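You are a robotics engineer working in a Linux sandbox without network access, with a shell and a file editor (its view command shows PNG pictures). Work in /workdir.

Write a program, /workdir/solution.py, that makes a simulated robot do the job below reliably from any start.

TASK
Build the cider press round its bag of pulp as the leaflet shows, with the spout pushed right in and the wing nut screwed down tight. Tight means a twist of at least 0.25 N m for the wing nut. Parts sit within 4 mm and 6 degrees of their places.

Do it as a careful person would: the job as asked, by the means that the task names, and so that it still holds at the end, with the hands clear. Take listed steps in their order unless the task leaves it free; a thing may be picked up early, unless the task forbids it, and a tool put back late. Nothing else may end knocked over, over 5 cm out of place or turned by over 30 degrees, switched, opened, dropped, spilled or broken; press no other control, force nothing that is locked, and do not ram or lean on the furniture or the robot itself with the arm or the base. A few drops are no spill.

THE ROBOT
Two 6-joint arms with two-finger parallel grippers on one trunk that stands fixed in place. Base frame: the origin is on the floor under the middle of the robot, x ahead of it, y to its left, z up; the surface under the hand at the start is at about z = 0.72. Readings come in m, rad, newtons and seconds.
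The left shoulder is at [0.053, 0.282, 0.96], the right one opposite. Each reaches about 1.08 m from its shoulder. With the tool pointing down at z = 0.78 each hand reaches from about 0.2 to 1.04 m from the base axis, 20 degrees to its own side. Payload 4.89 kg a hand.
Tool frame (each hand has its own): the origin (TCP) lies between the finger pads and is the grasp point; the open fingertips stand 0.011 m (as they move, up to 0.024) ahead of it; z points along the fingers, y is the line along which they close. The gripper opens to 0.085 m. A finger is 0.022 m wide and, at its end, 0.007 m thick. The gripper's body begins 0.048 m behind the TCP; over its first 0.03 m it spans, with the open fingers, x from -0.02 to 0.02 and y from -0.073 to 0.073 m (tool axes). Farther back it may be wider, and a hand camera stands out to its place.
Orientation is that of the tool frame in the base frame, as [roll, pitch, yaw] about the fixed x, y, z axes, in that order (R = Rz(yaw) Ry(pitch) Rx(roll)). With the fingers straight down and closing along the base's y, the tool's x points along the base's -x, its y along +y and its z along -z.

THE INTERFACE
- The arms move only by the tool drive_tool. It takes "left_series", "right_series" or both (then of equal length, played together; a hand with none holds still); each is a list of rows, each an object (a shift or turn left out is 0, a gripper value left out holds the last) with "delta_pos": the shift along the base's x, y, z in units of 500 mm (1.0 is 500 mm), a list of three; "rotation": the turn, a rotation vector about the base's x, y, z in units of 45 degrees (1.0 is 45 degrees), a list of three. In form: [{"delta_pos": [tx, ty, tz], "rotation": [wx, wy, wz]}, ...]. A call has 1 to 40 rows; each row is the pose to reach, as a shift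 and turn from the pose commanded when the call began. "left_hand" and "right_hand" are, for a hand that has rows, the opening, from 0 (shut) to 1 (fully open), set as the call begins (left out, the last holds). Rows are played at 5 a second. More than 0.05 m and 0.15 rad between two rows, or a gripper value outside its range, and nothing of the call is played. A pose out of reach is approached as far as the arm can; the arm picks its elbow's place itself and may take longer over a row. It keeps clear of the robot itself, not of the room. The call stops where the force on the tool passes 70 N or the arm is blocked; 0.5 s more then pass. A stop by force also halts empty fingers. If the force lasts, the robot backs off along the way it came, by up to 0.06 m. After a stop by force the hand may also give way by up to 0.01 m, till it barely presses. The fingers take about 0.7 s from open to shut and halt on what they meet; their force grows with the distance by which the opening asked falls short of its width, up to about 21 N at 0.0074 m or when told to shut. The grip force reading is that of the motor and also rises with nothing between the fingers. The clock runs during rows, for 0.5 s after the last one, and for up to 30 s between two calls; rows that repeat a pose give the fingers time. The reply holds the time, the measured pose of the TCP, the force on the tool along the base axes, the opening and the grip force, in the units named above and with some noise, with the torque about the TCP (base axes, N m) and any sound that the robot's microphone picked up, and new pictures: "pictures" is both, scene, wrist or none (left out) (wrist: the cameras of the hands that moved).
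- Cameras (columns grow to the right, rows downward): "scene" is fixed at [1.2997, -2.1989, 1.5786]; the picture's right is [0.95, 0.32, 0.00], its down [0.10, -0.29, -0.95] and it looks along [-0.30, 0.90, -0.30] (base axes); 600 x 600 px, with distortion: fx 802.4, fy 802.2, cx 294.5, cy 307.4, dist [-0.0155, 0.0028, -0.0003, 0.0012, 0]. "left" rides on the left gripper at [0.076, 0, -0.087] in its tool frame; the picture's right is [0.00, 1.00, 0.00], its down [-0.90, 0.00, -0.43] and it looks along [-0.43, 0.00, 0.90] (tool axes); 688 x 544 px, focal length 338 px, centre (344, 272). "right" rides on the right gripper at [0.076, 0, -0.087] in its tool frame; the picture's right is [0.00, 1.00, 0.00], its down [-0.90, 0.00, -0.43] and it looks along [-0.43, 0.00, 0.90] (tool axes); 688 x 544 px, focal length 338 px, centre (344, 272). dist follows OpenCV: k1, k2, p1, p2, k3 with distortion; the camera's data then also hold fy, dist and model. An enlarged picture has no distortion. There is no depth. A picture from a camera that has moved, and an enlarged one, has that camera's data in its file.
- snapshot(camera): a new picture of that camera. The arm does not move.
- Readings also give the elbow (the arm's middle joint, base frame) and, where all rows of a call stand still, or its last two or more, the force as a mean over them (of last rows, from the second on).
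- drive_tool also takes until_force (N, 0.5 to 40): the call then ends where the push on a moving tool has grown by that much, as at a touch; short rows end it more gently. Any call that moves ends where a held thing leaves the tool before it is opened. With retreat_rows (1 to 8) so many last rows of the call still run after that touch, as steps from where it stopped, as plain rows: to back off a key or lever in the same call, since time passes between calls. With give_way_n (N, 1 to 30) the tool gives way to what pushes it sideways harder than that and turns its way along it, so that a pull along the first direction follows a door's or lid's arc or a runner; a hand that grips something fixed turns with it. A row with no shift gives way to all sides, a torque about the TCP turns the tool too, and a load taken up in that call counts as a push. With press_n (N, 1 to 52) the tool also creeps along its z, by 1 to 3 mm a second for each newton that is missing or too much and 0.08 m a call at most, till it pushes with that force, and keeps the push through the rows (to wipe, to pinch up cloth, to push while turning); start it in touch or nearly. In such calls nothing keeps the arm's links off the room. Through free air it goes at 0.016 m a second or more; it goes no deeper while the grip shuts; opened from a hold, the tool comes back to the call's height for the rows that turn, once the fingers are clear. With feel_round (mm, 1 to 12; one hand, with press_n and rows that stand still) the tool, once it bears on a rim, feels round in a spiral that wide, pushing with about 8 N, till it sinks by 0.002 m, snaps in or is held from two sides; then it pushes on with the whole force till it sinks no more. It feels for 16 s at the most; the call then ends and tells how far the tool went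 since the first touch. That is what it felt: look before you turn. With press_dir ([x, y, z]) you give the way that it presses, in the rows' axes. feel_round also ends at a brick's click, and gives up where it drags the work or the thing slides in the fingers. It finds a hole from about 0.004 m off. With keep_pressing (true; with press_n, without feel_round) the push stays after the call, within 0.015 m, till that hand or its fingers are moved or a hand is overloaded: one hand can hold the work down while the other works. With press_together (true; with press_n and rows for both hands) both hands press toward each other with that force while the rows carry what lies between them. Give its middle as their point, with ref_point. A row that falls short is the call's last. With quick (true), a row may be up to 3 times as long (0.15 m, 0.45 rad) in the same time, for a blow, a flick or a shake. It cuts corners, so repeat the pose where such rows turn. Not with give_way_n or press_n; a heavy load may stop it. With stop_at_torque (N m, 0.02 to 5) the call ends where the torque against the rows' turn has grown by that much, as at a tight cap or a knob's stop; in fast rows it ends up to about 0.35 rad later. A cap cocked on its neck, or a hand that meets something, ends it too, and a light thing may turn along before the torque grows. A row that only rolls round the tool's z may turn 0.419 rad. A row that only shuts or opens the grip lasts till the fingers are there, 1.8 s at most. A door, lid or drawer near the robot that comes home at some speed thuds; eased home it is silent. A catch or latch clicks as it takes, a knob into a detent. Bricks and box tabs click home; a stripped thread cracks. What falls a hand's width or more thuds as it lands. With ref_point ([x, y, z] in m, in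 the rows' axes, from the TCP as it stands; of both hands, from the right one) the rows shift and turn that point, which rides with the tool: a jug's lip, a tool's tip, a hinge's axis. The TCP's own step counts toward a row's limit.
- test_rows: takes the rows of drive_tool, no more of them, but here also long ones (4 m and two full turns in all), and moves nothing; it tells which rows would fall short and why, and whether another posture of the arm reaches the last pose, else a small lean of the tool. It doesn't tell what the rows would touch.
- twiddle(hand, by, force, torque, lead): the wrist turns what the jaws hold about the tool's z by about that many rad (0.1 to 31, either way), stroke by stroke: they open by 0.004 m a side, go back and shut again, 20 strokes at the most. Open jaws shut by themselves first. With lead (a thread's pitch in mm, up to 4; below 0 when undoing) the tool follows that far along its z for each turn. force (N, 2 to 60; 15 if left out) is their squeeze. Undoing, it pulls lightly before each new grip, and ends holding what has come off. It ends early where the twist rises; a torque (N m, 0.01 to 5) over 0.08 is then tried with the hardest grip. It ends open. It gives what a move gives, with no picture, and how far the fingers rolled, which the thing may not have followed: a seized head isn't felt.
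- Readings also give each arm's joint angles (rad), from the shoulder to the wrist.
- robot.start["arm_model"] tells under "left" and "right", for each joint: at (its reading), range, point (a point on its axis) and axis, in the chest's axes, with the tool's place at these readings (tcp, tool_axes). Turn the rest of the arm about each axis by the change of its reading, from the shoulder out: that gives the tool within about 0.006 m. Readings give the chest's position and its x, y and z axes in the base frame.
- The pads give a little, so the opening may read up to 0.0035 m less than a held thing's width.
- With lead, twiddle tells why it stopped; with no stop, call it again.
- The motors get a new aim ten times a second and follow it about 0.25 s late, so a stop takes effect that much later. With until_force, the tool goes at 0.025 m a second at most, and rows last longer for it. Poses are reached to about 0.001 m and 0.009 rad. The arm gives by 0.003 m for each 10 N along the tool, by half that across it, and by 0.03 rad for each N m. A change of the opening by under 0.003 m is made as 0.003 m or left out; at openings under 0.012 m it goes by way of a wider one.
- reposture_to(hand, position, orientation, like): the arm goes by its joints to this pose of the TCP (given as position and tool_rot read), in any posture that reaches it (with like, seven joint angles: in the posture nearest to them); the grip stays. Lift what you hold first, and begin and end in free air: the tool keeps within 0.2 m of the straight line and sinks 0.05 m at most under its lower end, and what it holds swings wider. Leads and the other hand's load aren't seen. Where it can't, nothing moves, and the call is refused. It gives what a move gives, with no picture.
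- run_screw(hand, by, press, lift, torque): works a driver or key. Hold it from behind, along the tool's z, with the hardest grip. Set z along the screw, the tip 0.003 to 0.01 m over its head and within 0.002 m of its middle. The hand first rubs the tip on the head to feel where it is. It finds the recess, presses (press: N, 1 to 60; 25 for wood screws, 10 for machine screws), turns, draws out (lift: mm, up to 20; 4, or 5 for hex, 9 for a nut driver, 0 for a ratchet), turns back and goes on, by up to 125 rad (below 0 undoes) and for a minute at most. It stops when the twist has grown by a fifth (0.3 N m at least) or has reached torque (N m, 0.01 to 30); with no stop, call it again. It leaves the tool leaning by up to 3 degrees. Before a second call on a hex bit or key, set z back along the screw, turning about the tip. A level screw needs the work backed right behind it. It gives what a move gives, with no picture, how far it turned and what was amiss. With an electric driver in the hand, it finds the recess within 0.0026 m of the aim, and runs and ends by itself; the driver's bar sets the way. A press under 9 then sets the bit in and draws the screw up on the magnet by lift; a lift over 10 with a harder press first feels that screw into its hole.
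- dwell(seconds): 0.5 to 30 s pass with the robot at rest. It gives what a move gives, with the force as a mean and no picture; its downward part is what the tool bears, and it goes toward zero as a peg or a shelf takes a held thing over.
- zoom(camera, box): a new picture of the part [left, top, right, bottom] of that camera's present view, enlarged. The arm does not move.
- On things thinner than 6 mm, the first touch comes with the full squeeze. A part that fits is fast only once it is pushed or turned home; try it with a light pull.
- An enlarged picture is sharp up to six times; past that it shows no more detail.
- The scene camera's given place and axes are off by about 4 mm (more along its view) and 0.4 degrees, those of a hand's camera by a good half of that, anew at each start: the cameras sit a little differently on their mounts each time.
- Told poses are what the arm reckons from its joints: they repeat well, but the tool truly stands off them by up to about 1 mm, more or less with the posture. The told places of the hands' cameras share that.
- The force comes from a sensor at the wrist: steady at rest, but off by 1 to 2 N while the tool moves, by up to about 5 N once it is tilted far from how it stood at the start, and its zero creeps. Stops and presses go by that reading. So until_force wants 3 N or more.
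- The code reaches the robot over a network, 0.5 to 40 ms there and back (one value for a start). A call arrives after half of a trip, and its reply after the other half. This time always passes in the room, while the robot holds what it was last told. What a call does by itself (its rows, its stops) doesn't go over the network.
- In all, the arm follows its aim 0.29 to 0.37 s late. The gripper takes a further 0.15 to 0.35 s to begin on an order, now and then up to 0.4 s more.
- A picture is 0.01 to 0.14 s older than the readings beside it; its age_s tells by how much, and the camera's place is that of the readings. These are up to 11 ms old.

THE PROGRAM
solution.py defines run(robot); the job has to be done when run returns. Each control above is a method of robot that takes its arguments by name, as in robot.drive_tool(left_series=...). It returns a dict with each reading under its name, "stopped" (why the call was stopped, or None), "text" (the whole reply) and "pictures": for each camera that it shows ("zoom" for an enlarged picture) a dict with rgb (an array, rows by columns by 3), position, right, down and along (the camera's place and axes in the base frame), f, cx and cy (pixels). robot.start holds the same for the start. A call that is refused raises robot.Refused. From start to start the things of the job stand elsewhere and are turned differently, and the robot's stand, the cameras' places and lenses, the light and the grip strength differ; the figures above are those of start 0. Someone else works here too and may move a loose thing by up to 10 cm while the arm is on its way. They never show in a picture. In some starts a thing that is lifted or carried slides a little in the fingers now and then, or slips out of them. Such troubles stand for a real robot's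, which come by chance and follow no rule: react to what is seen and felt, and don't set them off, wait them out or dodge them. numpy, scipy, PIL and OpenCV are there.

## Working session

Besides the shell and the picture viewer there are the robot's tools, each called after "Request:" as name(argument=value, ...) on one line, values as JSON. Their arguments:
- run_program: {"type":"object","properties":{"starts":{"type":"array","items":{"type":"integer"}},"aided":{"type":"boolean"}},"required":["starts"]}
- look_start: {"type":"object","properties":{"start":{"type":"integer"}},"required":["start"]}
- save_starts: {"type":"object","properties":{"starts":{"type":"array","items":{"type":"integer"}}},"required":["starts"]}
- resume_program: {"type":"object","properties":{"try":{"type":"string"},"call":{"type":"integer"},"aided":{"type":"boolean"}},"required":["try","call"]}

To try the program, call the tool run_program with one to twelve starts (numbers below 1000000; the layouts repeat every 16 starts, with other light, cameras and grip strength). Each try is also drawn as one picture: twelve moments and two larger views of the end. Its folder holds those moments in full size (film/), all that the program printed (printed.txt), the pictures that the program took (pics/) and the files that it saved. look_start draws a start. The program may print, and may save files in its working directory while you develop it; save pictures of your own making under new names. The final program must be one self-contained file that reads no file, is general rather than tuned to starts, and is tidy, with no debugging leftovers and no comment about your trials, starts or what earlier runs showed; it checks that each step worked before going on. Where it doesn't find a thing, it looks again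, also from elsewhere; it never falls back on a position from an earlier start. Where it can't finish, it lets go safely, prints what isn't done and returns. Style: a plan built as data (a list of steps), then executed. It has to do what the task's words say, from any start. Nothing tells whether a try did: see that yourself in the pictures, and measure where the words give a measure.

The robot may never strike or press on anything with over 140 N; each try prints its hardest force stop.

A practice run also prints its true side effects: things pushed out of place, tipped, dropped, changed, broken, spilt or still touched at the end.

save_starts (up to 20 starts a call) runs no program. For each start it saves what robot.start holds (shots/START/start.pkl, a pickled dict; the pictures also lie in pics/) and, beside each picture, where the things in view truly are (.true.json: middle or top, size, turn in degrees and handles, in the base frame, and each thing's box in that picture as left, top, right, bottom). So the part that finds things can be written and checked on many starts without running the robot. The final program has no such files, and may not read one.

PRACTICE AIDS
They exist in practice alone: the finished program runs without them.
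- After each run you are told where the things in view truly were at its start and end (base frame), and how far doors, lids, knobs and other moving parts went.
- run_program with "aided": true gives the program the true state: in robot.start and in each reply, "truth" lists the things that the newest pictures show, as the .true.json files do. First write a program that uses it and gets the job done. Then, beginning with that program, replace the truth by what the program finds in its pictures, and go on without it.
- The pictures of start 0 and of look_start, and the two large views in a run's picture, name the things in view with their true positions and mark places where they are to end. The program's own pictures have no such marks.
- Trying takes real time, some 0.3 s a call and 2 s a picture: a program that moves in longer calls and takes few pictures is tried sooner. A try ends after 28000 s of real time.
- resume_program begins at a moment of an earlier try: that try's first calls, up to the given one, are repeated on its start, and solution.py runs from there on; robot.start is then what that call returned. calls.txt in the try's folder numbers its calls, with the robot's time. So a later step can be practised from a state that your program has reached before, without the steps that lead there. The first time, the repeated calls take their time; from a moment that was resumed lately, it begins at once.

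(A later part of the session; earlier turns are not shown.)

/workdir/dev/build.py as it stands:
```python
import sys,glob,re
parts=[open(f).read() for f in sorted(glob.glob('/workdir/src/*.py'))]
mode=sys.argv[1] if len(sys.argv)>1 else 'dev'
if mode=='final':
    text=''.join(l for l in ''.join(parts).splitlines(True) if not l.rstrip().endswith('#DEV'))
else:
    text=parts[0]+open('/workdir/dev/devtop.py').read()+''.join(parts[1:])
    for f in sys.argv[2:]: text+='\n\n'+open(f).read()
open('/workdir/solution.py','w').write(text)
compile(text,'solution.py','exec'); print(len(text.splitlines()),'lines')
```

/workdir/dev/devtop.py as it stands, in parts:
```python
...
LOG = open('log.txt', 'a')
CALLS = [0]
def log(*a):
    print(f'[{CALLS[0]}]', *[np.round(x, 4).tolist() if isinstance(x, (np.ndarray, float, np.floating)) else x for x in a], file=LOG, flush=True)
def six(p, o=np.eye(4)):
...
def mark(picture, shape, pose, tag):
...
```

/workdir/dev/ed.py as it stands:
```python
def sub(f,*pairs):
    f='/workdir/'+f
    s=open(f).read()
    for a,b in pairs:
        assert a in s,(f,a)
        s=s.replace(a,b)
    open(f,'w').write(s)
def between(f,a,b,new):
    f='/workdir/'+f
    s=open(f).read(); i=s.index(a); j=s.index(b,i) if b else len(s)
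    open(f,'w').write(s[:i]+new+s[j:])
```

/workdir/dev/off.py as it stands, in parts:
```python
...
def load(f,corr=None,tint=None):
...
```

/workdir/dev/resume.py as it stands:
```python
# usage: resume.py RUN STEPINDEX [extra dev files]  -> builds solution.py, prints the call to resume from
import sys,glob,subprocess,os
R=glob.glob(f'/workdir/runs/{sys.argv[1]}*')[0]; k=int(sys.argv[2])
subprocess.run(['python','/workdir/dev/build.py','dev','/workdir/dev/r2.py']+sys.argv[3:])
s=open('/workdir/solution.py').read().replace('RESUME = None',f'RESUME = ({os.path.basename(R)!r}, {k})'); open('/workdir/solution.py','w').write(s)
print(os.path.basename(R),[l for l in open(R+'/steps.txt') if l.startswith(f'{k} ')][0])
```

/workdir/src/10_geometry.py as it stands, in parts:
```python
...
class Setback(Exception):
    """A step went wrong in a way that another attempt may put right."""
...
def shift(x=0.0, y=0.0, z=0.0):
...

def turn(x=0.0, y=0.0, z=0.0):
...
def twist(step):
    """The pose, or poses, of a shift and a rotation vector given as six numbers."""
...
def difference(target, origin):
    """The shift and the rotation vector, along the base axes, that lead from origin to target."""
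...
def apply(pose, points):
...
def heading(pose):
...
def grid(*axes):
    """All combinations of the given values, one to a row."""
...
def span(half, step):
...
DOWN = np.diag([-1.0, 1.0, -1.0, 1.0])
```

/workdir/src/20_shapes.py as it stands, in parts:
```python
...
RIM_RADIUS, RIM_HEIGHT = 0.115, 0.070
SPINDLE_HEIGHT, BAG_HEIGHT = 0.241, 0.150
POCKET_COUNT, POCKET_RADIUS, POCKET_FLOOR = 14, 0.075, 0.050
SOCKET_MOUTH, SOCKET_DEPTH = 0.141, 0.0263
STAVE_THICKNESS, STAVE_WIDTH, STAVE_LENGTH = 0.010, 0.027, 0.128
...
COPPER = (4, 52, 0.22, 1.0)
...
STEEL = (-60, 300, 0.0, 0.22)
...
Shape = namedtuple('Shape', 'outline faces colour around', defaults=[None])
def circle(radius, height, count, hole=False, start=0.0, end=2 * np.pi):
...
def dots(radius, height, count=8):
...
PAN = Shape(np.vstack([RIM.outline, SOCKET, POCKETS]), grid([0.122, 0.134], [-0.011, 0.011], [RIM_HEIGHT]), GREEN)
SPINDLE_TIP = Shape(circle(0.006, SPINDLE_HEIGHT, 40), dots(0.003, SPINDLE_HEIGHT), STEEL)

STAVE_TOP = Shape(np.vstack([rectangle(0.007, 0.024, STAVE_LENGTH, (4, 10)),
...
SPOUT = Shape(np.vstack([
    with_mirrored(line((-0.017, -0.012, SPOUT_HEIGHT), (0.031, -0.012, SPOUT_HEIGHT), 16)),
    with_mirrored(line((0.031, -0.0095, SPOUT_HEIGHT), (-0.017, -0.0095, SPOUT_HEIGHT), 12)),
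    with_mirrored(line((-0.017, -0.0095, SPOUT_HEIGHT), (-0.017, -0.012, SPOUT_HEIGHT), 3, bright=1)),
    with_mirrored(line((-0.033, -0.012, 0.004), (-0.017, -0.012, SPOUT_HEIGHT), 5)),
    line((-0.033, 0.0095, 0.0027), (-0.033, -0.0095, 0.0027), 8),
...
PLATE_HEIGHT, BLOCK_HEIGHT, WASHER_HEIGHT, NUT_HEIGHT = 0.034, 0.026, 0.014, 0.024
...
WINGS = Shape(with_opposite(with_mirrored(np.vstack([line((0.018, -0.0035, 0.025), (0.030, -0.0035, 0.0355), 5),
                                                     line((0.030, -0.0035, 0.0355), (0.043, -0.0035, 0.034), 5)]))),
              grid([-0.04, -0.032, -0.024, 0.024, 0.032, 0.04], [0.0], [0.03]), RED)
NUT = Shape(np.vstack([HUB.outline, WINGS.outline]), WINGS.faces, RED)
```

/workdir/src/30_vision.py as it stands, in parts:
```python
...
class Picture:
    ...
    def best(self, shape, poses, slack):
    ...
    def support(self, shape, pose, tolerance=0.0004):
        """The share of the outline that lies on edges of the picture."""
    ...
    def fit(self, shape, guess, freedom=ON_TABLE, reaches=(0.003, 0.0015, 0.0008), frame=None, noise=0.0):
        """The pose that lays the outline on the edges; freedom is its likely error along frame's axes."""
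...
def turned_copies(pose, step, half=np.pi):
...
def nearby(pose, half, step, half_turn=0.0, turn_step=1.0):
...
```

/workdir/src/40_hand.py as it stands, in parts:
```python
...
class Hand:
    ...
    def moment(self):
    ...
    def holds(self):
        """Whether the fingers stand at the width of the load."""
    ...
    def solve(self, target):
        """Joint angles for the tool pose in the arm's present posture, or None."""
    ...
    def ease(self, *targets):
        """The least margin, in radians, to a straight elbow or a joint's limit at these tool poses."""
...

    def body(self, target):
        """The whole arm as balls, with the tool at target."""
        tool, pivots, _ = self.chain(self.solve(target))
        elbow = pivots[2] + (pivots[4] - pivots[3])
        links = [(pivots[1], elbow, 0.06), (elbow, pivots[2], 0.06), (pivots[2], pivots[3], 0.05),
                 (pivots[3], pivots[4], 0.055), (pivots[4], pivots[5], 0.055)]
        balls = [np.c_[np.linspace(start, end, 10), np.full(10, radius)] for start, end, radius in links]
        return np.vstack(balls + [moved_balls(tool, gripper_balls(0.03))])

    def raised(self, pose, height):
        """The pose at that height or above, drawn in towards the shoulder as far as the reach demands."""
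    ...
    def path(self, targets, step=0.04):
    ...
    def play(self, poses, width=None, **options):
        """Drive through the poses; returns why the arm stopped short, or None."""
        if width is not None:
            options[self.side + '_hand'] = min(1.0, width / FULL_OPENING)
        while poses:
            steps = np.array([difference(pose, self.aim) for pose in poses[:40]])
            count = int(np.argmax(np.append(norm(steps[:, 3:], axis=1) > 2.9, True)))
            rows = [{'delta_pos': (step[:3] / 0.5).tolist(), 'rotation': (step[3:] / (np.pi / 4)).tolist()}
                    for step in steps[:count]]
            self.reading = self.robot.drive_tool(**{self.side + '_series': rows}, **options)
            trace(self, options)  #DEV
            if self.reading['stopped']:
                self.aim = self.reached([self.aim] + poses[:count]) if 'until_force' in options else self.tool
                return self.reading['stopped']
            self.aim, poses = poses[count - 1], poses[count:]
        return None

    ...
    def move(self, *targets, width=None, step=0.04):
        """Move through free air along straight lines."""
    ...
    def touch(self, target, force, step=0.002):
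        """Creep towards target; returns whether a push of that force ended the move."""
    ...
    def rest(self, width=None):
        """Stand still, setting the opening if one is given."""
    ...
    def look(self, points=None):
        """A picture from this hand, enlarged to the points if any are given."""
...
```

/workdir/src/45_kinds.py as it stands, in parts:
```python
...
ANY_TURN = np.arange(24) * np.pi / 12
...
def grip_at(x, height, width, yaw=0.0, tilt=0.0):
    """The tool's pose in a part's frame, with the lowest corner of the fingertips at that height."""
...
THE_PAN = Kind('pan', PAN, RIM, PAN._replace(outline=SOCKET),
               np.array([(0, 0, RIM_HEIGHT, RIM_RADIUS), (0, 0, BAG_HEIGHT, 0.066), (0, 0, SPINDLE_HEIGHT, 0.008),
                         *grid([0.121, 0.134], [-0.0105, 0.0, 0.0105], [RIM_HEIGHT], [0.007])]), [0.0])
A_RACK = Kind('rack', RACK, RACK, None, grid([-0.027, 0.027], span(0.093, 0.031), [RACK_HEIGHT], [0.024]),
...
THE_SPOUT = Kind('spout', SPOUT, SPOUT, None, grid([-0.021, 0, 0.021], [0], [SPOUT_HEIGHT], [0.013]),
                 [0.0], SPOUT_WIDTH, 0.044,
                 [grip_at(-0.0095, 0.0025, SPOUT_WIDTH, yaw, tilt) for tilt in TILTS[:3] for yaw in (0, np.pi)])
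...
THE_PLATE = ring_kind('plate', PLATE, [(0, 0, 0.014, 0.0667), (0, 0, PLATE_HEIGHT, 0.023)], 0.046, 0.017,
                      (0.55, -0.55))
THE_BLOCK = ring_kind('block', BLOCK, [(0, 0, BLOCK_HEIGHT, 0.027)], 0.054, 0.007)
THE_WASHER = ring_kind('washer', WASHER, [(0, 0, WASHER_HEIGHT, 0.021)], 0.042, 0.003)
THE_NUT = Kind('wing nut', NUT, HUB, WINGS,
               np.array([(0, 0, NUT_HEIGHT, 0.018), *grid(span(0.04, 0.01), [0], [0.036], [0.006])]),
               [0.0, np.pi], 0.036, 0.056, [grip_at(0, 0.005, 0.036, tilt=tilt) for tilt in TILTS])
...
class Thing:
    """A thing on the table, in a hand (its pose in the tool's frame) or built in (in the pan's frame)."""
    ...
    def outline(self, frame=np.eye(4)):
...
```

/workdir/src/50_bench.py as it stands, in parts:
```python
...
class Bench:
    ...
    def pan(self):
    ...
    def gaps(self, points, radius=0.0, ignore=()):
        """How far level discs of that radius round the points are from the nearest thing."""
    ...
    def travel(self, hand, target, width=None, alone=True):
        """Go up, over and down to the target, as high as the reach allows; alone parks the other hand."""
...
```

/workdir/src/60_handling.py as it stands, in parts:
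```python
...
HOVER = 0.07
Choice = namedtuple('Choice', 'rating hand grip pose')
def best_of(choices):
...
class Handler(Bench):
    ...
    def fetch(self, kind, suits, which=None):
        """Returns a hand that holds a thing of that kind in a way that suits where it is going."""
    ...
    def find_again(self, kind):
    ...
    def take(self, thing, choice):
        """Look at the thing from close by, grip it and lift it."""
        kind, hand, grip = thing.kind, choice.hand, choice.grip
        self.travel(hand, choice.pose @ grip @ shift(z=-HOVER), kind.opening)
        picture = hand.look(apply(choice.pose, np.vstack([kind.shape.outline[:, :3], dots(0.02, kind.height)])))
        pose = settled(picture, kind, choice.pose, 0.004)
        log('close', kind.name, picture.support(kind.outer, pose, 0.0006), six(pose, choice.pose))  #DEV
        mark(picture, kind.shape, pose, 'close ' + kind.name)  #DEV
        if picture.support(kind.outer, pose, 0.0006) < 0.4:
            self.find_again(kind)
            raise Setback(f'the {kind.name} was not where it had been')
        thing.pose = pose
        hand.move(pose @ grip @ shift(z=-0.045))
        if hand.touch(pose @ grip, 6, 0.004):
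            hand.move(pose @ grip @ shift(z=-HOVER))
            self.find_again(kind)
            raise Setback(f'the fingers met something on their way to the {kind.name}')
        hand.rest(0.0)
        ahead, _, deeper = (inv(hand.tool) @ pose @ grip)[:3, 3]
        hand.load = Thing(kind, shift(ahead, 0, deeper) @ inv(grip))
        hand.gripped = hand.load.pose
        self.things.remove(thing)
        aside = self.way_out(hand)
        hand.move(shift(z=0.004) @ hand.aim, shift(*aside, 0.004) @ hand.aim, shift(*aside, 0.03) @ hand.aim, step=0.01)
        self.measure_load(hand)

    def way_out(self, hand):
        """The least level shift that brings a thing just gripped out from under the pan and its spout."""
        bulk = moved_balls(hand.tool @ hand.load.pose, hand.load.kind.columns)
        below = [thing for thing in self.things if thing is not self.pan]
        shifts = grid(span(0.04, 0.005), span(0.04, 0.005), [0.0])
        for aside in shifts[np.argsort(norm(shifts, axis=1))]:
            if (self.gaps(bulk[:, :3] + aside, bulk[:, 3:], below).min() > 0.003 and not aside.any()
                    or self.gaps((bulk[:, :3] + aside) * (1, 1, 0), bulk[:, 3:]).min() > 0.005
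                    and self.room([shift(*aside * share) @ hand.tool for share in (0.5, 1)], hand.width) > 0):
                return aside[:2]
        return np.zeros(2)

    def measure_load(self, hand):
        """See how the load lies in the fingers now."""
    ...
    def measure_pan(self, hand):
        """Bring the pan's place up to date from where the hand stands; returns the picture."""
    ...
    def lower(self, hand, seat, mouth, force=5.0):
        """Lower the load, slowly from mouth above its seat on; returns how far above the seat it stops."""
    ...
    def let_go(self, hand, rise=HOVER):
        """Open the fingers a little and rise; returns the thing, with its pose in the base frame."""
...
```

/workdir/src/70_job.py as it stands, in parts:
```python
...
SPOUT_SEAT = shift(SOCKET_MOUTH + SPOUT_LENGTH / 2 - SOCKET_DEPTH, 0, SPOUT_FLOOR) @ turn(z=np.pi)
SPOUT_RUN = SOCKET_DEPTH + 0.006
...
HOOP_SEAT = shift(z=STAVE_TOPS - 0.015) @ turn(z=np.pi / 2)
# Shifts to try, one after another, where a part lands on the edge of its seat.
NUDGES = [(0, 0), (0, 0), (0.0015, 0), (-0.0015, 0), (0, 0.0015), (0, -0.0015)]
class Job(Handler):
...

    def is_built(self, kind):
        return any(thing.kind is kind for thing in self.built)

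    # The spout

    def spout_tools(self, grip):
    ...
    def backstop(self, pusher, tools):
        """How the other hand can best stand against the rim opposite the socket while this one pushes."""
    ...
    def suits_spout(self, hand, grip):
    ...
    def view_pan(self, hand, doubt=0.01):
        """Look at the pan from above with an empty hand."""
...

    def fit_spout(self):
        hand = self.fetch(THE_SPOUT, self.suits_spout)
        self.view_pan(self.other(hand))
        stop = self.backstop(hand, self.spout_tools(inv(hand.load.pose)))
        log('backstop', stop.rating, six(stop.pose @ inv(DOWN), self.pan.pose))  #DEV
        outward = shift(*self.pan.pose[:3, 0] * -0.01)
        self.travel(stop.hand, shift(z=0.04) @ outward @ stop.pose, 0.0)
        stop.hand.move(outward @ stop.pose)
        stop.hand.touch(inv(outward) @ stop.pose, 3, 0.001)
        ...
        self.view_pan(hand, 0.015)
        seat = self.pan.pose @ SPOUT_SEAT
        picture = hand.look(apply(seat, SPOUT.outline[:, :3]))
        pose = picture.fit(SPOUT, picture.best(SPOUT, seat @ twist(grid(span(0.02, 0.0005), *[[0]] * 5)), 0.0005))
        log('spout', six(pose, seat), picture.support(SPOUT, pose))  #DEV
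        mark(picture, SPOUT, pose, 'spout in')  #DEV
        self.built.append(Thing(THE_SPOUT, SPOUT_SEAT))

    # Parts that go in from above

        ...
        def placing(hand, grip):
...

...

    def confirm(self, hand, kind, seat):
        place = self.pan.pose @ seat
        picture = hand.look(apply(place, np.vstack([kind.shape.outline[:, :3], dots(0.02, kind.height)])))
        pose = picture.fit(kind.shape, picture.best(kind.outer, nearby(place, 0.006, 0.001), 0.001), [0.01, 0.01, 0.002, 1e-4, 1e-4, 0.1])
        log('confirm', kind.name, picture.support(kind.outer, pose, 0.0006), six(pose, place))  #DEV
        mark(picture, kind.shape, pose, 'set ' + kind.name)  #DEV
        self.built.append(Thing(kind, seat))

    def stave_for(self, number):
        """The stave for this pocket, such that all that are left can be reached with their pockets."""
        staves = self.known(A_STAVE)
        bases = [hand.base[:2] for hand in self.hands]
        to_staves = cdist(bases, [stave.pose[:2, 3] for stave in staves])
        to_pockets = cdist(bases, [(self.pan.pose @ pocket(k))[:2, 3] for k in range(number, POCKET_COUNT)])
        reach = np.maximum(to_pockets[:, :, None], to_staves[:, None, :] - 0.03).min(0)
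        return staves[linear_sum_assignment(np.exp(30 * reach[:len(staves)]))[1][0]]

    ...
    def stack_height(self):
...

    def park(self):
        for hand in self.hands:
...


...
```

```bash
cd /workdir && cat > dev/p1.py <<'E'
import sys; sys.path.insert(0,'/workdir/dev')
from ed import *
sub('src/40_hand.py',("""    def body(self, target):""",'''    def roll(self, target):
        """The wrist's angle at that tool pose, anticlockwise as seen from above."""
        return self.solve(target)[5] * self.axes[5, 2]

    def body(self, target):'''),
("""            if self.reading['stopped']:
                self.aim = self.reached([self.aim] + poses[:count]) if 'until_force' in options else self.tool
                return self.reading['stopped']
""","""            stopped = self.reading['stopped']
            if stopped:
                self.aim = self.reached([self.aim] + poses[:count]) if "row's line" in stopped else self.tool
                if self.load is not None and 'left the tool' in stopped:
                    self.rest()
                    raise Setback(f'the {self.load.kind.name} slipped from the {self.side} hand')
                return stopped
"""))
between('src/70_job.py',"    def fit_spout(self):","    # Parts that go in from above",'''    def make_room(self):
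        """Slide the pan back a little, by its socket, if the spout cannot be brought in front of it."""
        def best_access():
            return max(self.suits_spout(hand, grip) for grip in THE_SPOUT.grips[:2] for hand in self.hands)

        if best_access() > 0:
            return
        start, options = self.pan.pose, []
        for back, angle in product((0.02, 0.03), (0.0, 0.2, -0.2, 0.35, -0.35)):
            self.pan.pose = start @ shift(-back) @ turn(z=angle)
            pushed = (self.pan.pose @ shift(-0.008))[None, :3, 3]
            if self.gaps(pushed, RIM_RADIUS, [self.pan])[0] > 0.002:
                options.append((min(best_access(), 1) - 5 * back - 0.3 * abs(angle), self.pan.pose))
        self.pan.pose = start
        log('room', [(round(r, 2), six(p, start).tolist()) for r, p in options])  #DEV
        rating, goal = max(options, key=lambda option: option[0], default=(-1, None))
        pick = best_of(Choice(self.rating(hand, [start @ grip, goal @ grip], SOCKET_WIDTH + 0.016, HOVER), hand, grip, None)
                       for hand in self.hands for grip in THE_PAN.grips) if rating > -0.3 else None
        if pick is None or pick.rating <= 0:
            raise Setback('there is no room in front of the socket')
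        hand, way = pick.hand, inv(start) @ goal
        self.view_pan(hand)
        self.travel(hand, self.pan.pose @ pick.grip @ shift(z=-0.045), SOCKET_WIDTH + 0.016)
        if hand.touch(self.pan.pose @ pick.grip, 6, 0.004):
            raise Setback('the fingers met something on their way to the socket')
        hand.rest(0.0)
        hand.play(hand.way(hand.aim, self.pan.pose @ way @ pick.grip, 0.002, 0.015), until_force=30)
        log('slid', hand.force, hand.width)  #DEV
        self.pan.pose = hand.tool @ inv(pick.grip)
        hand.move(hand.tool)
        hand.rest(SOCKET_WIDTH + 0.016)
        hand.move(shift(z=HOVER) @ hand.aim)
        self.view_pan(hand)

    def brace_pan(self, pusher):
        """Stand the other hand's shut fingers against the rim opposite the socket."""
        self.view_pan(self.other(pusher))
        stop = self.backstop(pusher, self.spout_tools(inv(pusher.load.pose)))
        log('backstop', stop.rating, six(stop.pose @ inv(DOWN), self.pan.pose))  #DEV
        outward = shift(*self.pan.pose[:3, 0] * -0.01)
        self.travel(stop.hand, shift(z=0.04) @ outward @ stop.pose, 0.0)
        if stop.hand.touch(outward @ stop.pose, 5, 0.004):
            raise Setback('the fingers met something beside the pan')
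        stop.hand.touch(inv(outward) @ stop.pose, 4, 0.001)
        log('backstop at', six(stop.hand.tool, stop.pose), stop.hand.force)  #DEV

    def measure_socket(self, hand, doubt):
        """Bring the pan's place up to date from its socket alone; returns the picture."""
        picture = hand.look(apply(self.pan.pose, dots(0.035, RIM_HEIGHT) + (0.145, 0, 0)))
        slides = self.pan.pose @ twist(grid(span(doubt, 0.0005), span(0.003, 0.0005), *[[0]] * 4))
        pose = picture.fit(THE_PAN.marks, picture.best(THE_PAN.marks, slides, 0.0005),
                           [0.001, 0.002, 1e-5, 1e-5, 1e-5, 1e-3], (0.001, 0.0006), noise=0.0005)
        log('socket', picture.support(THE_PAN.marks, pose), six(pose, self.pan.pose))  #DEV
        mark(picture, THE_PAN.marks, pose, 'socket')  #DEV
        if picture.support(THE_PAN.marks, pose) > 0.5:
            self.pan.pose = pose
        return picture

    def start_spout(self, hand):
        """Bring the spout's end into the mouth of the socket."""
        self.travel(hand, shift(z=0.03) @ self.spout_tools(inv(hand.load.pose))[0], alone=False)
        for aside, up in NUDGES:
            self.measure_load(hand)
            hand.move(self.spout_tools(inv(hand.load.pose))[0])
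            self.measure_load(hand)
            self.measure_socket(hand, 0.002)
            start, end = (self.pan.pose @ shift(out, aside, up) @ SPOUT_SEAT @ inv(hand.load.pose)
                          for out in (SPOUT_RUN, SOCKET_DEPTH - 0.007))
            hand.move(start)
            hand.touch(end, 8, 0.001)
            log('start', six(hand.tool, end), hand.force)  #DEV
            if norm(hand.tool[:3, 3] - end[:3, 3]) < 0.004:
                return
            hand.move(start, step=0.01)
        raise Setback('the spout does not enter its socket')

    def push_spout(self, hand, force):
        """Push the spout home and let go; returns its pose as it is then seen."""
        inward = -self.pan.pose[:3, 0]
        left = (self.pan.pose @ SPOUT_SEAT - hand.tool @ hand.load.pose)[:3, 3] @ inward
        hand.touch(shift(*inward * (left + 0.03)) @ hand.aim, force, 0.001)
        log('pushed', six(hand.tool @ hand.load.pose, self.pan.pose @ SPOUT_SEAT), hand.force @ self.pan.pose[:3, :3], hand.reading['stopped'])  #DEV
        hand.move(shift(*inward * -0.0002 * norm(hand.force)) @ hand.aim)
        log('eased', hand.force)  #DEV
        self.let_go(hand)
        picture = self.measure_socket(hand, 0.015)
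        slides = self.pan.pose @ SPOUT_SEAT @ twist(grid(span(0.02, 0.0005), *[[0]] * 5))
        pose = picture.fit(SPOUT_END, picture.best(SPOUT_END, slides, 0.0005), [0.01, 0.002, 1e-5, 1e-5, 1e-5, 0.02],
                           (0.001, 0.0006))
        log('spout', six(pose, self.pan.pose @ SPOUT_SEAT), picture.support(SPOUT_END, pose))  #DEV
        mark(picture, SPOUT_END, pose, 'spout in')  #DEV
        if picture.support(SPOUT_END, pose) < 0.4:
            raise Setback('the spout is not in its socket')
        return pose

    def fit_spout(self):
        hand = self.fetch(THE_SPOUT, self.suits_spout)
        grip, other = inv(hand.gripped), self.other(hand)
        self.brace_pan(hand)
        self.start_spout(hand)
        for force in (26, 34, 40):
            pose = self.push_spout(hand, force)
            if (inv(self.pan.pose @ SPOUT_SEAT) @ pose)[0, 3] > -0.0015:
                outward = shift(*self.pan.pose[:3, 0] * -0.015)
                other.move(outward @ other.aim, shift(z=0.08) @ outward @ other.aim)
                self.built.append(Thing(THE_SPOUT, SPOUT_SEAT))
                return
            self.grasp(hand, Thing(THE_SPOUT, pose), grip)
        raise Setback('the spout does not go right in')

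''')
between('src/70_job.py',"    def confirm(self","    def stave_for",'''    def confirm(self, hand, kind, seat):
        """See that the part just let go sits in its place, if need be from a second viewpoint."""
        for second_look in (False, True):
            if second_look:
                self.view_pan(hand)
            place = self.pan.pose @ seat
            picture = hand.look(apply(place, np.vstack([kind.shape.outline[:, :3], dots(0.02, kind.height)])))
            pose = picture.fit(kind.shape, picture.best(kind.outer, nearby(place, 0.006, 0.001), 0.001),
                               [0.01, 0.01, 0.002, 1e-4, 1e-4, 0.1])
            log('confirm', kind.name, picture.support(kind.outer, pose, 0.0006), six(pose, place))  #DEV
            mark(picture, kind.shape, pose, 'set ' + kind.name)  #DEV
            if picture.support(kind.outer, pose, 0.0006) > 0.45 and norm(difference(pose, place)[:3]) < 0.006:
                return self.built.append(Thing(kind, seat))
        raise Setback(f'the {kind.name} is not in its place')

''')
between('src/70_job.py',"    def park(self):",None,'''    # The wing nut

    def wound_back(self, hand, pose, grip, turns):
        """Of the nut's turns about its axis, the one from which the wrist has a good stroke."""
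        options = [pose @ turn(z=angle) for angle in turns]
        reached = [option for option in options if hand.ease(option @ grip, shift(z=0.04) @ option @ grip) > 0]
        return min(reached, key=lambda option: abs(hand.roll(option @ grip) - np.pi / 2), default=None)

    def suits_nut(self, hand, grip):
        start = self.wound_back(hand, self.pan.pose @ shift(z=SPINDLE_HEIGHT), grip, ANY_TURN)
        if start is None or grip[2, 2] > -0.999:
            return -1
        return self.rating(hand, [start @ grip, start @ turn(z=-np.pi) @ grip], THE_NUT.opening, 0.04)

    def stroke(self, hand):
        """Turn the nut clockwise as far as the wrist allows, bearing lightly on it; returns whether it is tight."""
        start, grip = hand.aim @ hand.load.pose, inv(hand.load.pose)
        near = start[2, 3] - self.table < self.stack_height() + 0.004
        angles = np.arange(0, hand.roll(hand.aim) + np.pi / 2, 0.04 if near else 0.13)
        if near and FINE:  #DEV
            for k in range(0, len(angles) - 4, 4):  #DEV
                z = hand.aim[2, 3] - (start @ grip)[2, 3]  #DEV
                st = hand.play([shift(z=z) @ start @ turn(z=-a) @ grip for a in angles[k + 1:k + 5]], press_n=4)  #DEV
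                log('fine', six(hand.tool @ hand.load.pose, self.pan.pose), hand.force, hand.moment, hand.width, st)  #DEV
                if hand.moment[2] > 0.4: return True  #DEV
            return False  #DEV
        stopped = hand.play([start @ turn(z=-angle) @ grip for angle in angles], press_n=5, stop_at_torque=0.35)
        log('stroke', six(hand.tool @ hand.load.pose, self.pan.pose), hand.force, hand.moment, hand.width, stopped)  #DEV
        return stopped is not None

    def regrip_nut(self, hand):
        """Let go of the nut, look where it stands, and grip it again with the wrist wound back."""
        grip, pose = THE_NUT.grips[0], hand.tool @ hand.load.pose
        pose = shift(*self.pan.pose[:2, 3], pose[2, 3]) @ turn(z=heading(pose))
        hand.load = None
        hand.rest(THE_NUT.width + 0.012)
        hand.aim = hand.tool
        pose = self.wound_back(hand, pose, grip, THE_NUT.turns)
        hand.move(shift(z=0.04) @ hand.aim, shift(z=0.04) @ pose @ grip)
        picture = hand.look(apply(pose, dots(0.045, NUT_HEIGHT)))
        seen = picture.fit(NUT, picture.best(WINGS, turned_copies(pose, 0.03, 1.0), 0.001),
                           [0.002, 0.002, 0.002, 1e-4, 1e-4, 0.1])
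        log('nut', picture.support(NUT, seen), six(seen, pose), six(seen, self.pan.pose))  #DEV
        mark(picture, NUT, seen, 'nut')  #DEV
        if picture.support(NUT, seen) < 0.4:
            raise Setback('the wing nut is not on the spindle')
        self.grasp(hand, Thing(THE_NUT, seen), grip)

    def screw_down_nut(self):
        hand = self.fetch(THE_NUT, self.suits_nut)
        top = self.wound_back(hand, self.pan.pose @ shift(z=SPINDLE_HEIGHT), inv(hand.load.pose), ANY_TURN)
        top = inv(self.pan.pose) @ top
        self.travel(hand, shift(z=0.02) @ self.pan.pose @ top @ inv(hand.load.pose))
        self.measure_load(hand)
        self.measure_pan(hand)
        hand.move(shift(z=0.02) @ self.pan.pose @ top @ inv(hand.load.pose))
        self.lower(hand, self.pan.pose @ top, 0.003, 4)
        for _ in range(20):
            if self.stroke(hand):
                break
            self.regrip_nut(hand)
        else:
            raise Setback('the wing nut does not come tight')
        hand.rest(); log('tight', hand.force, hand.moment)  #DEV
        nut = self.let_go(hand)
        self.confirm(hand, THE_NUT, inv(self.pan.pose) @ nut.pose)

    def park(self):
        for hand in self.hands:
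            self.travel(hand, hand.home, alone=False)

    def recover(self):
        """After a setback, account for what the hands held."""
        for hand in self.hands:
            if hand.load is not None and not hand.holds():
                kind, hand.load = hand.load.kind, None
                hand.move(hand.raised(hand.aim, hand.aim[2, 3] + 0.05))
                self.find_again(kind)


Step = namedtuple('Step', 'aim action arguments', defaults=[()])

PLAN = [
    Step('find the pan', Job.find_pan),
    *(Step(f'calibrate the {side} camera', Job.calibrate_camera, (side,)) for side in ('right', 'left')),
    Step('find the parts', Job.find_parts),
    Step('make room in front of the socket', Job.make_room),
    Step('push the spout into its socket', Job.fit_spout),
    *(Step(f'stand stave {number + 1} in its pocket', Job.set_stave, (number,)) for number in range(POCKET_COUNT)),
    Step('put the hoop over the staves', Job.set_hoop),
    *(Step(f'slip the {kind.name} on the spindle', Job.slip_on_spindle, (kind,))
      for kind in (THE_PLATE, THE_BLOCK, THE_WASHER)),
    Step('screw the wing nut down tight', Job.screw_down_nut),
    Step('take the hands clear', Job.park),
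]
''')
between('src/60_handling.py',"        hand.move(pose @ grip @ shift(z=-0.045))\n","        aside = self.way_out(hand)",'''        self.grasp(hand, thing, grip)
        self.things.remove(thing)
''')
sub('src/60_handling.py',("    def way_out(self",'''    def grasp(self, hand, thing, grip):
        """From close above the thing, go down round it and shut the fingers."""
        tool = thing.pose @ grip
        hand.move(tool @ shift(z=-0.04))
        if hand.touch(tool, 6, 0.004):
            hand.move(tool @ shift(z=-HOVER))
            raise Setback(f'the fingers met something on their way to the {thing.kind.name}')
        hand.rest(0.0)
        ahead, _, deeper = (inv(hand.tool) @ tool)[:3, 3]
        hand.load = Thing(thing.kind, shift(ahead, 0, deeper) @ inv(grip))
        hand.gripped = hand.load.pose

    def way_out(self'''))
sub('src/20_shapes.py',("SOCKET_MOUTH, SOCKET_DEPTH = 0.141, 0.0263","SOCKET_MOUTH, SOCKET_DEPTH, SOCKET_WIDTH = 0.141, 0.0263, 0.035"),
("\nBAND = ","SPOUT_END = Shape(SPOUT.outline[SPOUT.outline[:, 0] < -0.005], SPOUT.faces[SPOUT.faces[:, 0] < 0], COPPER)\n\nBAND = "),
("SPINDLE_TIP = Shape(circle(0.006, SPINDLE_HEIGHT, 40), dots(0.003, SPINDLE_HEIGHT), STEEL)\n",""))
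sub('src/45_kinds.py',("[RIM_HEIGHT], [0.007])]), [0.0])","[RIM_HEIGHT], [0.007])]), [0.0],\n               grips=[grip_at(0.131, RIM_HEIGHT - 0.014, SOCKET_WIDTH, yaw) for yaw in (0, np.pi)])"))
sub('src/70_job.py',("""    def is_built(self, kind):
        return any(thing.kind is kind for thing in self.built)

""",""))
sub('dev/devtop.py',("CALLS = [0]","CALLS = [0]\nFINE = False"))
E
python dev/p1.py && sed -i 's/FINE = False/FINE = True/' dev/devtop.py && cat > dev/x2.py <<'E'
PLAN[:] = [s for s in PLAN if 'make room' not in s.aim]
E
python dev/resume.py 011 23 dev/x2.py
```

```text
1506 lines
011_start0 23 423 take the hands clear
```

Request:
resume_program(try="011_start0", call=423)

```text
start 0: the program ran to its end; ended at 1189 s after 173 calls; force stops 0; side effects: none; picture: runs/014_start0/film.png
truly, at the start (base frame, m): press pan middle [0.488, -0.076, 0.84], turned 95.0 degrees; oak stave middle [0.517, -0.447, 0.79], turned 174.0 degrees; oak stave middle [0.523, -0.39, 0.79], turned 174.0 degrees; oak stave middle [0.53, -0.332, 0.79], turned 174.0 degrees; oak stave middle [0.536, -0.274, 0.79], turned 174.0 degrees; oak stave middle [0.464, -0.412, 0.79], turned 174.0 degrees; oak stave middle [0.471, -0.355, 0.79], turned 174.0 degrees; oak stave middle [0.477, -0.297, 0.79], turned 174.0 degrees; oak stave middle [0.523, 0.11, 0.79], turned -177.0 degrees; oak stave middle [0.52, 0.167, 0.79], turned -177.0 degrees; oak stave middle [0.517, 0.225, 0.79], turned -177.0 degrees; oak stave middle [0.514, 0.283, 0.79], turned -177.0 degrees; oak stave middle [0.466, 0.136, 0.79], turned -177.0 degrees; oak stave middle [0.463, 0.193, 0.79], turned -177.0 degrees; oak stave middle [0.46, 0.251, 0.79], turned -177.0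 degrees; basket hoop middle [0.699, -0.425, 0.741], turned -52.0 degrees
truly, at the end (base frame, m): press pan middle [0.484, -0.076, 0.84], turned 95.0 degrees; oak stave middle [0.417, -0.128, 0.834], turned -137.0 degrees; oak stave middle [0.445, -0.147, 0.834], turned -112.0 degrees; oak stave middle [0.477, -0.152, 0.834], turned -85.0 degrees; oak stave middle [0.543, -0.055, 0.834], turned 17.0 degrees; oak stave middle [0.509, -0.142, 0.834], turned -60.0 degrees; oak stave middle [0.534, -0.119, 0.834], turned -34.0 degrees; oak stave middle [0.546, -0.088, 0.834], turned -8.0 degrees; oak stave middle [0.466, -0.002, 0.834], turned 95.0 degrees; oak stave middle [0.434, -0.012, 0.834], turned -60.0 degrees; oak stave middle [0.409, -0.035, 0.834], turned -34.0 degrees; oak stave middle [0.499, -0.007, 0.834], turned 69.0 degrees; oak stave middle [0.398, -0.066, 0.834], turned -8.0 degrees; oak stave middle [0.4, -0.099, 0.834], turned 17.0 degrees; oak stave middle [0.526, -0.026, 0.834], turned 43.0 degrees; basket hoop middle [0.473, -0.077, 0.903], turned -86.0 degrees
```

```bash
cd /workdir && cut -c1-170 runs/014_start0/log.txt | grep -v "fine" | head -50; grep fine runs/014_start0/log.txt | cut -c1-150 | tail -32
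```

```text
[423] == screw the wing nut down tight
[423] choice wing nut 1.1451 right [0.0, 0.0, 28.0, 0.0, 0.0, 0.0] [691.9, -37.2, 719.6, 0.0, -0.0, 483.2]
[425] close wing nut 0.925 [-1.4, 0.6, 0.0, -0.0, -0.0, 7.1]
[430] fingers wing nut 0.7167 0.7167 [0.4, -0.5, 0.1, 0.3, -4.6, 1.9] [0.8, -0.5, -0.3, 1.5, 1.8, 2.9]
[432] fingers wing nut 0.7917 0.8 [0.9, -0.3, -0.1, -0.2, -3.6, 0.8] [1.2, -0.3, -0.4, -0.1, 3.4, 1.6]
[433] pan right 0.3583 0.2052 [0.0, -0.0, -0.0, 0.0, 0.0, 0.6]
[436] lower wing nut [0.4, 0.5, -4.7, 1.7, 1.4, 2.7] [0.4, 1.0, -3.2]
[438] stroke [-1.4, 0.8, 235.5, 3.8, 4.4, -1152.8] [-5.4, 1.9, 3.8] [-0.12, 0.0, 0.06] 0.036 None
[442] nut 0.8083 [0.3, 0.3, -0.2, 0.0, 0.0, 14.5] [-0.4, 0.1, 235.3, -0.0, 0.0, 2003.2]
[447] stroke [-0.8, 0.5, 233.9, -5.8, -0.1, -1117.0] [-7.1, -0.1, 4.7] [-0.03, 0.02, 0.05] 0.036 None
[451] nut 0.8 [0.3, 0.3, 0.4, -0.0, 0.0, 22.8] [-0.4, 0.1, 234.3, -0.0, -0.0, 2047.3]
[456] stroke [-0.8, 0.4, 233.0, -3.2, -1.7, -1201.0] [-6.1, -2.3, 5.7] [-0.21, 0.2, 0.06] 0.036 None
[460] nut 0.7917 [-0.0, 0.3, 0.4, 0.0, 0.0, 26.4] [-0.3, -0.2, 233.3, -0.0, 0.0, 1967.0]
[465] stroke [0.1, -1.3, 231.8, -2.6, -0.9, -1152.0] [-5.0, -4.7, 4.7] [-0.2, 0.08, 0.08] 0.0347 None
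[469] nut 0.7917 [0.1, 0.4, 0.7, -0.0, 0.0, 270.0] [-0.4, -0.1, 232.6, -0.0, -0.0, 2259.6]
[474] stroke [-0.5, 0.2, 231.0, 2.5, 0.9, -1124.0] [-6.6, -5.8, 4.7] [-0.27, 0.14, 0.06] 0.036 None
[478] nut 0.7917 [0.0, 0.2, 0.3, -0.0, 0.0, 88.0] [-0.2, -0.0, 231.3, -0.0, -0.0, 2105.5]
[483] stroke [0.1, -1.8, 228.9, -2.8, -3.2, -1142.0] [-3.6, -7.0, 4.2] [-0.31, 0.1, 0.07] 0.0347 None
[487] nut 0.8 [-0.1, 0.2, 1.7, -0.0, -0.0, 271.2] [-0.1, -0.2, 230.6, -0.0, -0.0, 2270.8]
[492] stroke [0.3, -1.7, 228.7, -3.2, 2.0, -1101.0] [-6.9, -8.5, 5.0] [-0.4, 0.14, 0.12] 0.0347 None
[496] nut 0.75 [0.1, 0.2, 0.8, -0.0, -0.0, 270.8] [-0.3, 0.0, 229.5, -0.0, -0.0, 2311.4]
[501] stroke [0.3, -1.9, 227.6, -6.2, -2.2, -1204.0] [-5.4, -12.8, 3.2] [-0.48, 0.15, 0.1] 0.0347 None
[505] nut 0.7917 [0.1, 0.3, 0.8, -0.0, 0.0, 269.1] [-0.3, -0.0, 228.4, -0.0, -0.0, 2206.7]
[510] stroke [-0.2, -0.5, 226.5, 2.3, 2.3, -1170.0] [-8.8, -9.1, 3.5] [-0.37, 0.09, 0.09] 0.036 None
[514] nut 0.7333 [0.1, 0.2, 1.0, -0.0, 0.0, 3.5] [-0.2, 0.0, 227.5, -0.0, -0.0, 1975.0]
[519] stroke [0.7, -2.2, 226.1, -3.1, -1.8, -1145.0] [-8.4, -11.6, 5.9] [-0.36, 0.14, 0.15] 0.0347 None
[523] nut 0.75 [-0.0, 0.1, 0.3, -0.0, 0.0, 269.7] [-0.1, -0.1, 226.4, -0.0, -0.0, 2266.3]
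[551] nut 0.75 [0.1, -0.0, 1.6, -0.0, 0.0, 129.5] [-0.1, 0.1, 225.5, -0.0, -0.0, 2177.1]
[579] nut 0.6917 [0.4, -0.6, 1.5, -0.0, 0.0, 41.2] [0.4, 0.6, 224.6, -0.0, -0.0, 2000.7]
[591] tight [-11.52, -1.21, 5.79] [-0.22, -0.11, 0.61]
[594] confirm wing nut 0.825 [-1.2, -1.0, 3.5, -0.0, -0.0, -0.7]
[594] == take the hands clear
[545] fine [1.8, -1.2, 224.0, 1.7, 2.6, -775.0] [-5.1, -10.4, 3.5] [-0.45, 0.04, 0.12] 0.0357 None
[546] fine [1.2, -1.3, 223.8, 0.5, -2.6, -941.0] [-5.2, -12.9, 3.6] [-0.44, -0.05, 0.09] 0.0357 None
[547] fine [0.5, -1.1, 223.9, -1.5, -1.6, -1094.0] [-7.8, -11.7, 3.7] [-0.34, 0.01, 0.1] 0.0357 None
[555] fine [0.0, -0.1, 225.4, -1.5, 20.1, 2021.0] [-8.1, -5.8, 4.1] [-0.18, 0.13, 0.04] 0.036 None
[556] fine [-0.1, -0.2, 225.3, 1.1, 18.9, 1856.0] [-11.0, -7.0, 4.5] [-0.31, 0.05, 0.05] 0.036 None
[557] fine [-0.2, -0.1, 225.2, 1.6, 19.0, 1700.0] [-10.7, -7.2, 4.8] [-0.29, 0.07, 0.04] 0.036 None
[558] fine [-0.4, 0.1, 225.2, 2.4, 20.8, 1537.0] [-10.7, -7.2, 4.7] [-0.32, 0.05, 0.07] 0.036 None
[559] fine [-0.5, 0.2, 225.1, -1.3, 21.4, 1376.0] [-10.6, -6.8, 1.8] [-0.22, 0.04, 0.04] 0.036 None
[560] fine [-0.6, 0.4, 225.0, 3.4, 20.5, 1217.0] [-11.0, -7.0, 4.2] [-0.35, -0.02, 0.06] 0.036 None
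[561] fine [-0.3, 1.0, 224.7, 2.9, 21.1, 1057.0] [-8.8, -3.4, 4.0] [-0.32, 0.0, 0.05] 0.036 None
[562] fine [-0.2, 1.0, 224.6, 3.5, 17.8, 902.1] [-8.5, -3.6, 3.4] [-0.21, 0.08, 0.07] 0.036 None
[563] fine [-0.2, 1.1, 224.6, 2.3, 18.4, 740.1] [-8.7, -4.0, 3.7] [-0.19, 0.06, 0.05] 0.036 None
[564] fine [-0.1, 1.4, 224.5, 4.6, 15.1, 576.1] [-8.7, -3.9, 3.8] [-0.23, 0.08, 0.07] 0.036 None
[565] fine [0.3, 1.5, 224.1, 4.5, 20.5, 421.1] [-7.7, -2.7, 2.7] [-0.29, 0.08, 0.04] 0.036 None
[566] fine [0.8, 1.3, 224.1, 4.8, 14.8, 255.1] [-6.9, -2.3, 5.5] [-0.29, 0.04, 0.06] 0.036 None
[567] fine [1.0, 1.1, 224.0, 2.8, 16.2, 98.1] [-6.0, -2.7, 2.6] [-0.2, 0.04, 0.07] 0.036 None
[568] fine [1.3, 1.0, 223.7, 3.9, 9.9, -64.9] [-5.5, -5.0, 3.6] [-0.46, 0.06, 0.08] 0.036 None
[569] fine [1.5, 0.6, 223.8, 3.3, 15.8, -220.0] [-5.7, -5.1, 2.9] [-0.37, 0.05, 0.09] 0.036 None
[570] fine [1.2, 0.4, 223.3, 3.9, 11.6, -381.0] [-5.9, -5.2, 3.0] [-0.4, 0.11, 0.09] 0.036 None
[571] fine [1.1, 0.1, 223.2, 1.3, 7.0, -543.0] [-5.4, -8.4, 3.4] [-0.24, 0.07, 0.11] 0.036 None
[572] fine [1.2, -0.2, 223.5, 3.2, 7.5, -698.0] [-6.0, -8.1, 4.3] [-0.43, 0.09, 0.12] 0.036 None
[573] fine [1.0, -0.4, 223.5, 4.3, 8.3, -860.0] [-8.2, -8.9, 4.2] [-0.32, 0.11, 0.12] 0.036 None
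[574] fine [0.8, -0.7, 223.4, 3.1, 9.0, -1020.0] [-8.7, -9.2, 4.2] [-0.35, 0.1, 0.11] 0.036 None
[575] fine [0.6, -0.7, 223.1, -0.8, 5.6, -1182.0] [-8.6, -8.9, 3.9] [-0.31, 0.07, 0.1] 0.036 None
[583] fine [-0.3, 0.2, 224.6, 12.1, 17.8, 1841.1] [-11.5, -3.7, 4.7] [-0.26, 0.15, 0.1] 0.036 None
[584] fine [0.1, 0.0, 224.3, 7.5, 16.9, 1687.1] [-10.9, -6.8, 4.4] [-0.22, 0.02, 0.21] 0.036 None
[585] fine [0.2, 0.2, 223.8, 9.5, 18.2, 1525.1] [-10.6, -3.7, 1.6] [-0.19, 0.06, 0.12] 0.0357 None
[586] fine [0.1, 0.4, 223.4, 7.2, 21.3, 1373.0] [-10.0, -4.0, 1.9] [-0.17, -0.06, 0.37] 0.0347 None
[587] fine [0.3, 1.8, 222.7, 9.4, 15.5, 1207.1] [-10.9, 0.1, 3.0] [-0.2, -0.08, 0.29] 0.0357 None
[588] fine [0.4, 2.2, 221.8, 7.6, 15.3, 1047.1] [-9.4, 0.2, 2.8] [-0.21, -0.07, 0.2] 0.036 None
[589] fine [0.4, 2.6, 221.4, 8.6, 12.1, 890.1] [-9.8, 0.1, 5.0] [-0.19, -0.16, 0.33] 0.0357 None
[590] fine [0.0, 1.9, 221.3, 9.0, 6.8, 743.1] [-11.4, -1.1, 6.2] [-0.23, -0.12, 0.66] 0.036 None
```

```bash
cd /workdir && awk -F'[][]' '$2>=492 && $2<=512' runs/014_start0/trace.txt | cut -c1-210
```

```text
[492] t 993.0 right [0.4731, -0.081, 0.9739] [-3.138, 0.0, 2.121] w 0.0347 F [-6.9, -8.5, 5.0] M [-0.4, 0.14, 0.12] {'press_n': 5, 'stop_at_torque': 0.35} None []
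[493] t 994.7 right [0.4731, -0.0811, 0.974] [-3.138, 0.0, 2.121] w 0.0483 F [-0.35, 0.75, -0.72] M [-0.16, -0.04, 0.03] {'right_hand': 0.5647058823529412} None []
[494] t 1000.4 right [0.4735, -0.0756, 1.0143] [3.136, 0.0, -1.277] w 0.0483 F [-0.2, 0.9, -0.6] M [-0.17, -0.06, 0.0] {} None []
[495] t 1001.7 right [0.4735, -0.0756, 1.0143] [3.137, 0.0, -1.026] w 0.0483 F [0.0, 0.8, -0.5] M [-0.15, -0.04, 0.04] {} None []
[497] t 1003.4 right [0.4738, -0.0758, 1.0155] [3.137, 0.0, -0.756] w 0.0483 F [-0.2, 0.6, -0.2] M [-0.09, -0.04, -0.03] {} None []
[498] t 1006.3 right [0.4732, -0.0759, 0.9756] [3.137, 0.0, -0.757] w 0.0483 F [0.1, 0.7, -0.2] M [-0.12, -0.01, 0.03] {'until_force': 6} None []
[499] t 1008.3 right [0.4712, -0.0774, 0.9757] [3.131, -0.002, -0.758] w 0.036 F [-4.14, -3.35, 1.23] M [-0.14, 0.09, 0.02] {'right_hand': 0.0} None []
[500] t 1013.6 right [0.4751, -0.0795, 0.9742] [-3.14, 0.0, 2.668] w 0.0347 F [-2.3, -9.5, 5.3] M [-0.32, 0.0, 0.09] {'press_n': 5, 'stop_at_torque': 0.35} None []
[501] t 1015.3 right [0.473, -0.0812, 0.9738] [-3.138, 0.005, 2.018] w 0.0347 F [-5.4, -12.8, 3.2] M [-0.48, 0.15, 0.1] {'press_n': 5, 'stop_at_torque': 0.35} None []
[502] t 1017.0 right [0.473, -0.0813, 0.9738] [-3.14, 0.005, 2.016] w 0.0483 F [-0.18, 1.16, -0.38] M [-0.17, -0.02, 0.0] {'right_hand': 0.5647058823529412} None []
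[503] t 1022.8 right [0.4734, -0.0747, 1.0138] [3.133, -0.005, -1.377] w 0.0483 F [-0.1, 1.0, 0.0] M [-0.18, -0.04, 0.02] {} None []
[504] t 1024.1 right [0.4733, -0.0747, 1.0138] [3.133, -0.005, -1.126] w 0.0483 F [0.2, 1.1, -0.4] M [-0.19, -0.01, 0.02] {} None []
[506] t 1025.8 right [0.4732, -0.0746, 1.0146] [3.133, -0.005, -0.855] w 0.0483 F [-0.6, 0.8, -0.4] M [-0.12, -0.12, 0.04] {} None []
[507] t 1028.5 right [0.4731, -0.0748, 0.9751] [3.133, -0.005, -0.855] w 0.0483 F [-0.2, 1.0, 0.0] M [-0.16, -0.07, 0.04] {'until_force': 6} None []
[508] t 1030.4 right [0.4707, -0.0767, 0.9749] [3.128, -0.009, -0.856] w 0.036 F [-6.61, -6.13, 1.99] M [-0.27, 0.1, 0.03] {'right_hand': 0.0} None []
[509] t 1035.8 right [0.4742, -0.0797, 0.9731] [-3.141, -0.005, 2.571] w 0.036 F [-6.3, -9.2, 3.5] M [-0.29, 0.06, 0.09] {'press_n': 5, 'stop_at_torque': 0.35} None []
[510] t 1037.2 right [0.4729, -0.0809, 0.973] [3.141, -0.003, 2.052] w 0.036 F [-8.8, -9.1, 3.5] M [-0.37, 0.09, 0.09] {'press_n': 5, 'stop_at_torque': 0.35} None []
[511] t 1039.0 right [0.4729, -0.0811, 0.973] [3.142, -0.005, 2.051] w 0.049 F [-0.3, 0.91, -0.48] M [-0.18, -0.1, 0.01] {'right_hand': 0.5647058823529412} None []
[512] t 1044.5 right [0.4747, -0.0758, 1.0124] [3.129, -0.003, -1.345] w 0.049 F [-0.4, 1.1, -0.5] M [-0.17, -0.09, 0.03] {} None []
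```

```bash
cd /workdir && cat > dev/p2.py <<'E'
import sys; sys.path.insert(0,'/workdir/dev')
from ed import *
between('src/70_job.py',"    def stroke(self","    def regrip_nut",'''    def stroke(self, hand):
        """Turn the nut clockwise by a half turn, bearing lightly on it; returns whether it has come tight."""
        start, grip = hand.aim @ hand.load.pose, inv(hand.load.pose)
        near = start[2, 3] - self.table < self.stack_height() + 0.003
        angles = np.arange(0, hand.roll(hand.aim) + np.pi / 2, 0.06 if near else 0.13)
        stopped = hand.play([start @ turn(z=-angle) @ grip for angle in angles], press_n=5, stop_at_torque=0.22)
        log('stroke', six(hand.tool @ hand.load.pose, self.pan.pose), hand.force, hand.moment, hand.width, stopped)  #DEV
        while stopped and hand.roll(hand.aim) > -2.6:
            hand.play([hand.aim @ hand.load.pose @ turn(z=-0.03) @ grip] * 3)
            log('fine', six(hand.tool @ hand.load.pose, self.pan.pose), hand.force, hand.moment, hand.width)  #DEV
            if hand.moment[2] > NUT_TWIST:
                return True
        return False

''')
sub('src/70_job.py',("""        hand.aim = hand.tool
        pose = self.wound_back(hand, pose, grip, THE_NUT.turns)
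        hand.move(shift(z=0.04) @ hand.aim, shift(z=0.04) @ pose @ grip)
""","""        hand.move(shift(z=0.04) @ hand.aim, step=0.02)
        pose = self.wound_back(hand, pose, grip, THE_NUT.turns)
        hand.move(shift(z=0.04) @ pose @ grip)
"""),
("# Shifts to try","NUT_TWIST = 0.38\n# Shifts to try"),
("        hand.rest(); log('tight', hand.force, hand.moment)  #DEV\n",""))
sub('dev/devtop.py',("\nFINE = True",""))
E
python dev/p2.py && python dev/resume.py 011 23 dev/x2.py
```

```text
1503 lines
011_start0 23 423 take the hands clear
```

Request:
resume_program(try="011_start0", call=423)

```text
start 0: the program ran to its end; ended at 1175 s after 160 calls; force stops 0; side effects: none; picture: runs/015_start0/film.png
truly, at the start (base frame, m): press pan middle [0.488, -0.076, 0.84], turned 95.0 degrees; oak stave middle [0.517, -0.447, 0.79], turned 174.0 degrees; oak stave middle [0.523, -0.39, 0.79], turned 174.0 degrees; oak stave middle [0.53, -0.332, 0.79], turned 174.0 degrees; oak stave middle [0.536, -0.274, 0.79], turned 174.0 degrees; oak stave middle [0.464, -0.412, 0.79], turned 174.0 degrees; oak stave middle [0.471, -0.355, 0.79], turned 174.0 degrees; oak stave middle [0.477, -0.297, 0.79], turned 174.0 degrees; oak stave middle [0.523, 0.11, 0.79], turned -177.0 degrees; oak stave middle [0.52, 0.167, 0.79], turned -177.0 degrees; oak stave middle [0.517, 0.225, 0.79], turned -177.0 degrees; oak stave middle [0.514, 0.283, 0.79], turned -177.0 degrees; oak stave middle [0.466, 0.136, 0.79], turned -177.0 degrees; oak stave middle [0.463, 0.193, 0.79], turned -177.0 degrees; oak stave middle [0.46, 0.251, 0.79], turned -177.0 degrees; basket hoop middle [0.699, -0.425, 0.741], turned -52.0 degrees
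truly, at the end (base frame, m): press pan middle [0.484, -0.077, 0.84], turned 95.0 degrees; oak stave middle [0.417, -0.129, 0.834], turned -137.0 degrees; oak stave middle [0.444, -0.148, 0.834], turned -111.0 degrees; oak stave middle [0.477, -0.153, 0.834], turned -85.0 degrees; oak stave middle [0.542, -0.055, 0.834], turned 17.0 degrees; oak stave middle [0.509, -0.143, 0.834], turned -60.0 degrees; oak stave middle [0.534, -0.12, 0.834], turned -34.0 degrees; oak stave middle [0.545, -0.089, 0.834], turned -8.0 degrees; oak stave middle [0.465, -0.003, 0.834], turned 95.0 degrees; oak stave middle [0.433, -0.013, 0.834], turned -59.0 degrees; oak stave middle [0.409, -0.036, 0.834], turned -34.0 degrees; oak stave middle [0.498, -0.008, 0.834], turned 69.0 degrees; oak stave middle [0.397, -0.067, 0.834], turned -8.0 degrees; oak stave middle [0.4, -0.1, 0.834], turned 18.0 degrees; oak stave middle [0.526, -0.026, 0.834], turned 43.0 degrees; basket hoop middle [0.473, -0.078, 0.903], turned -86.0 degrees
```

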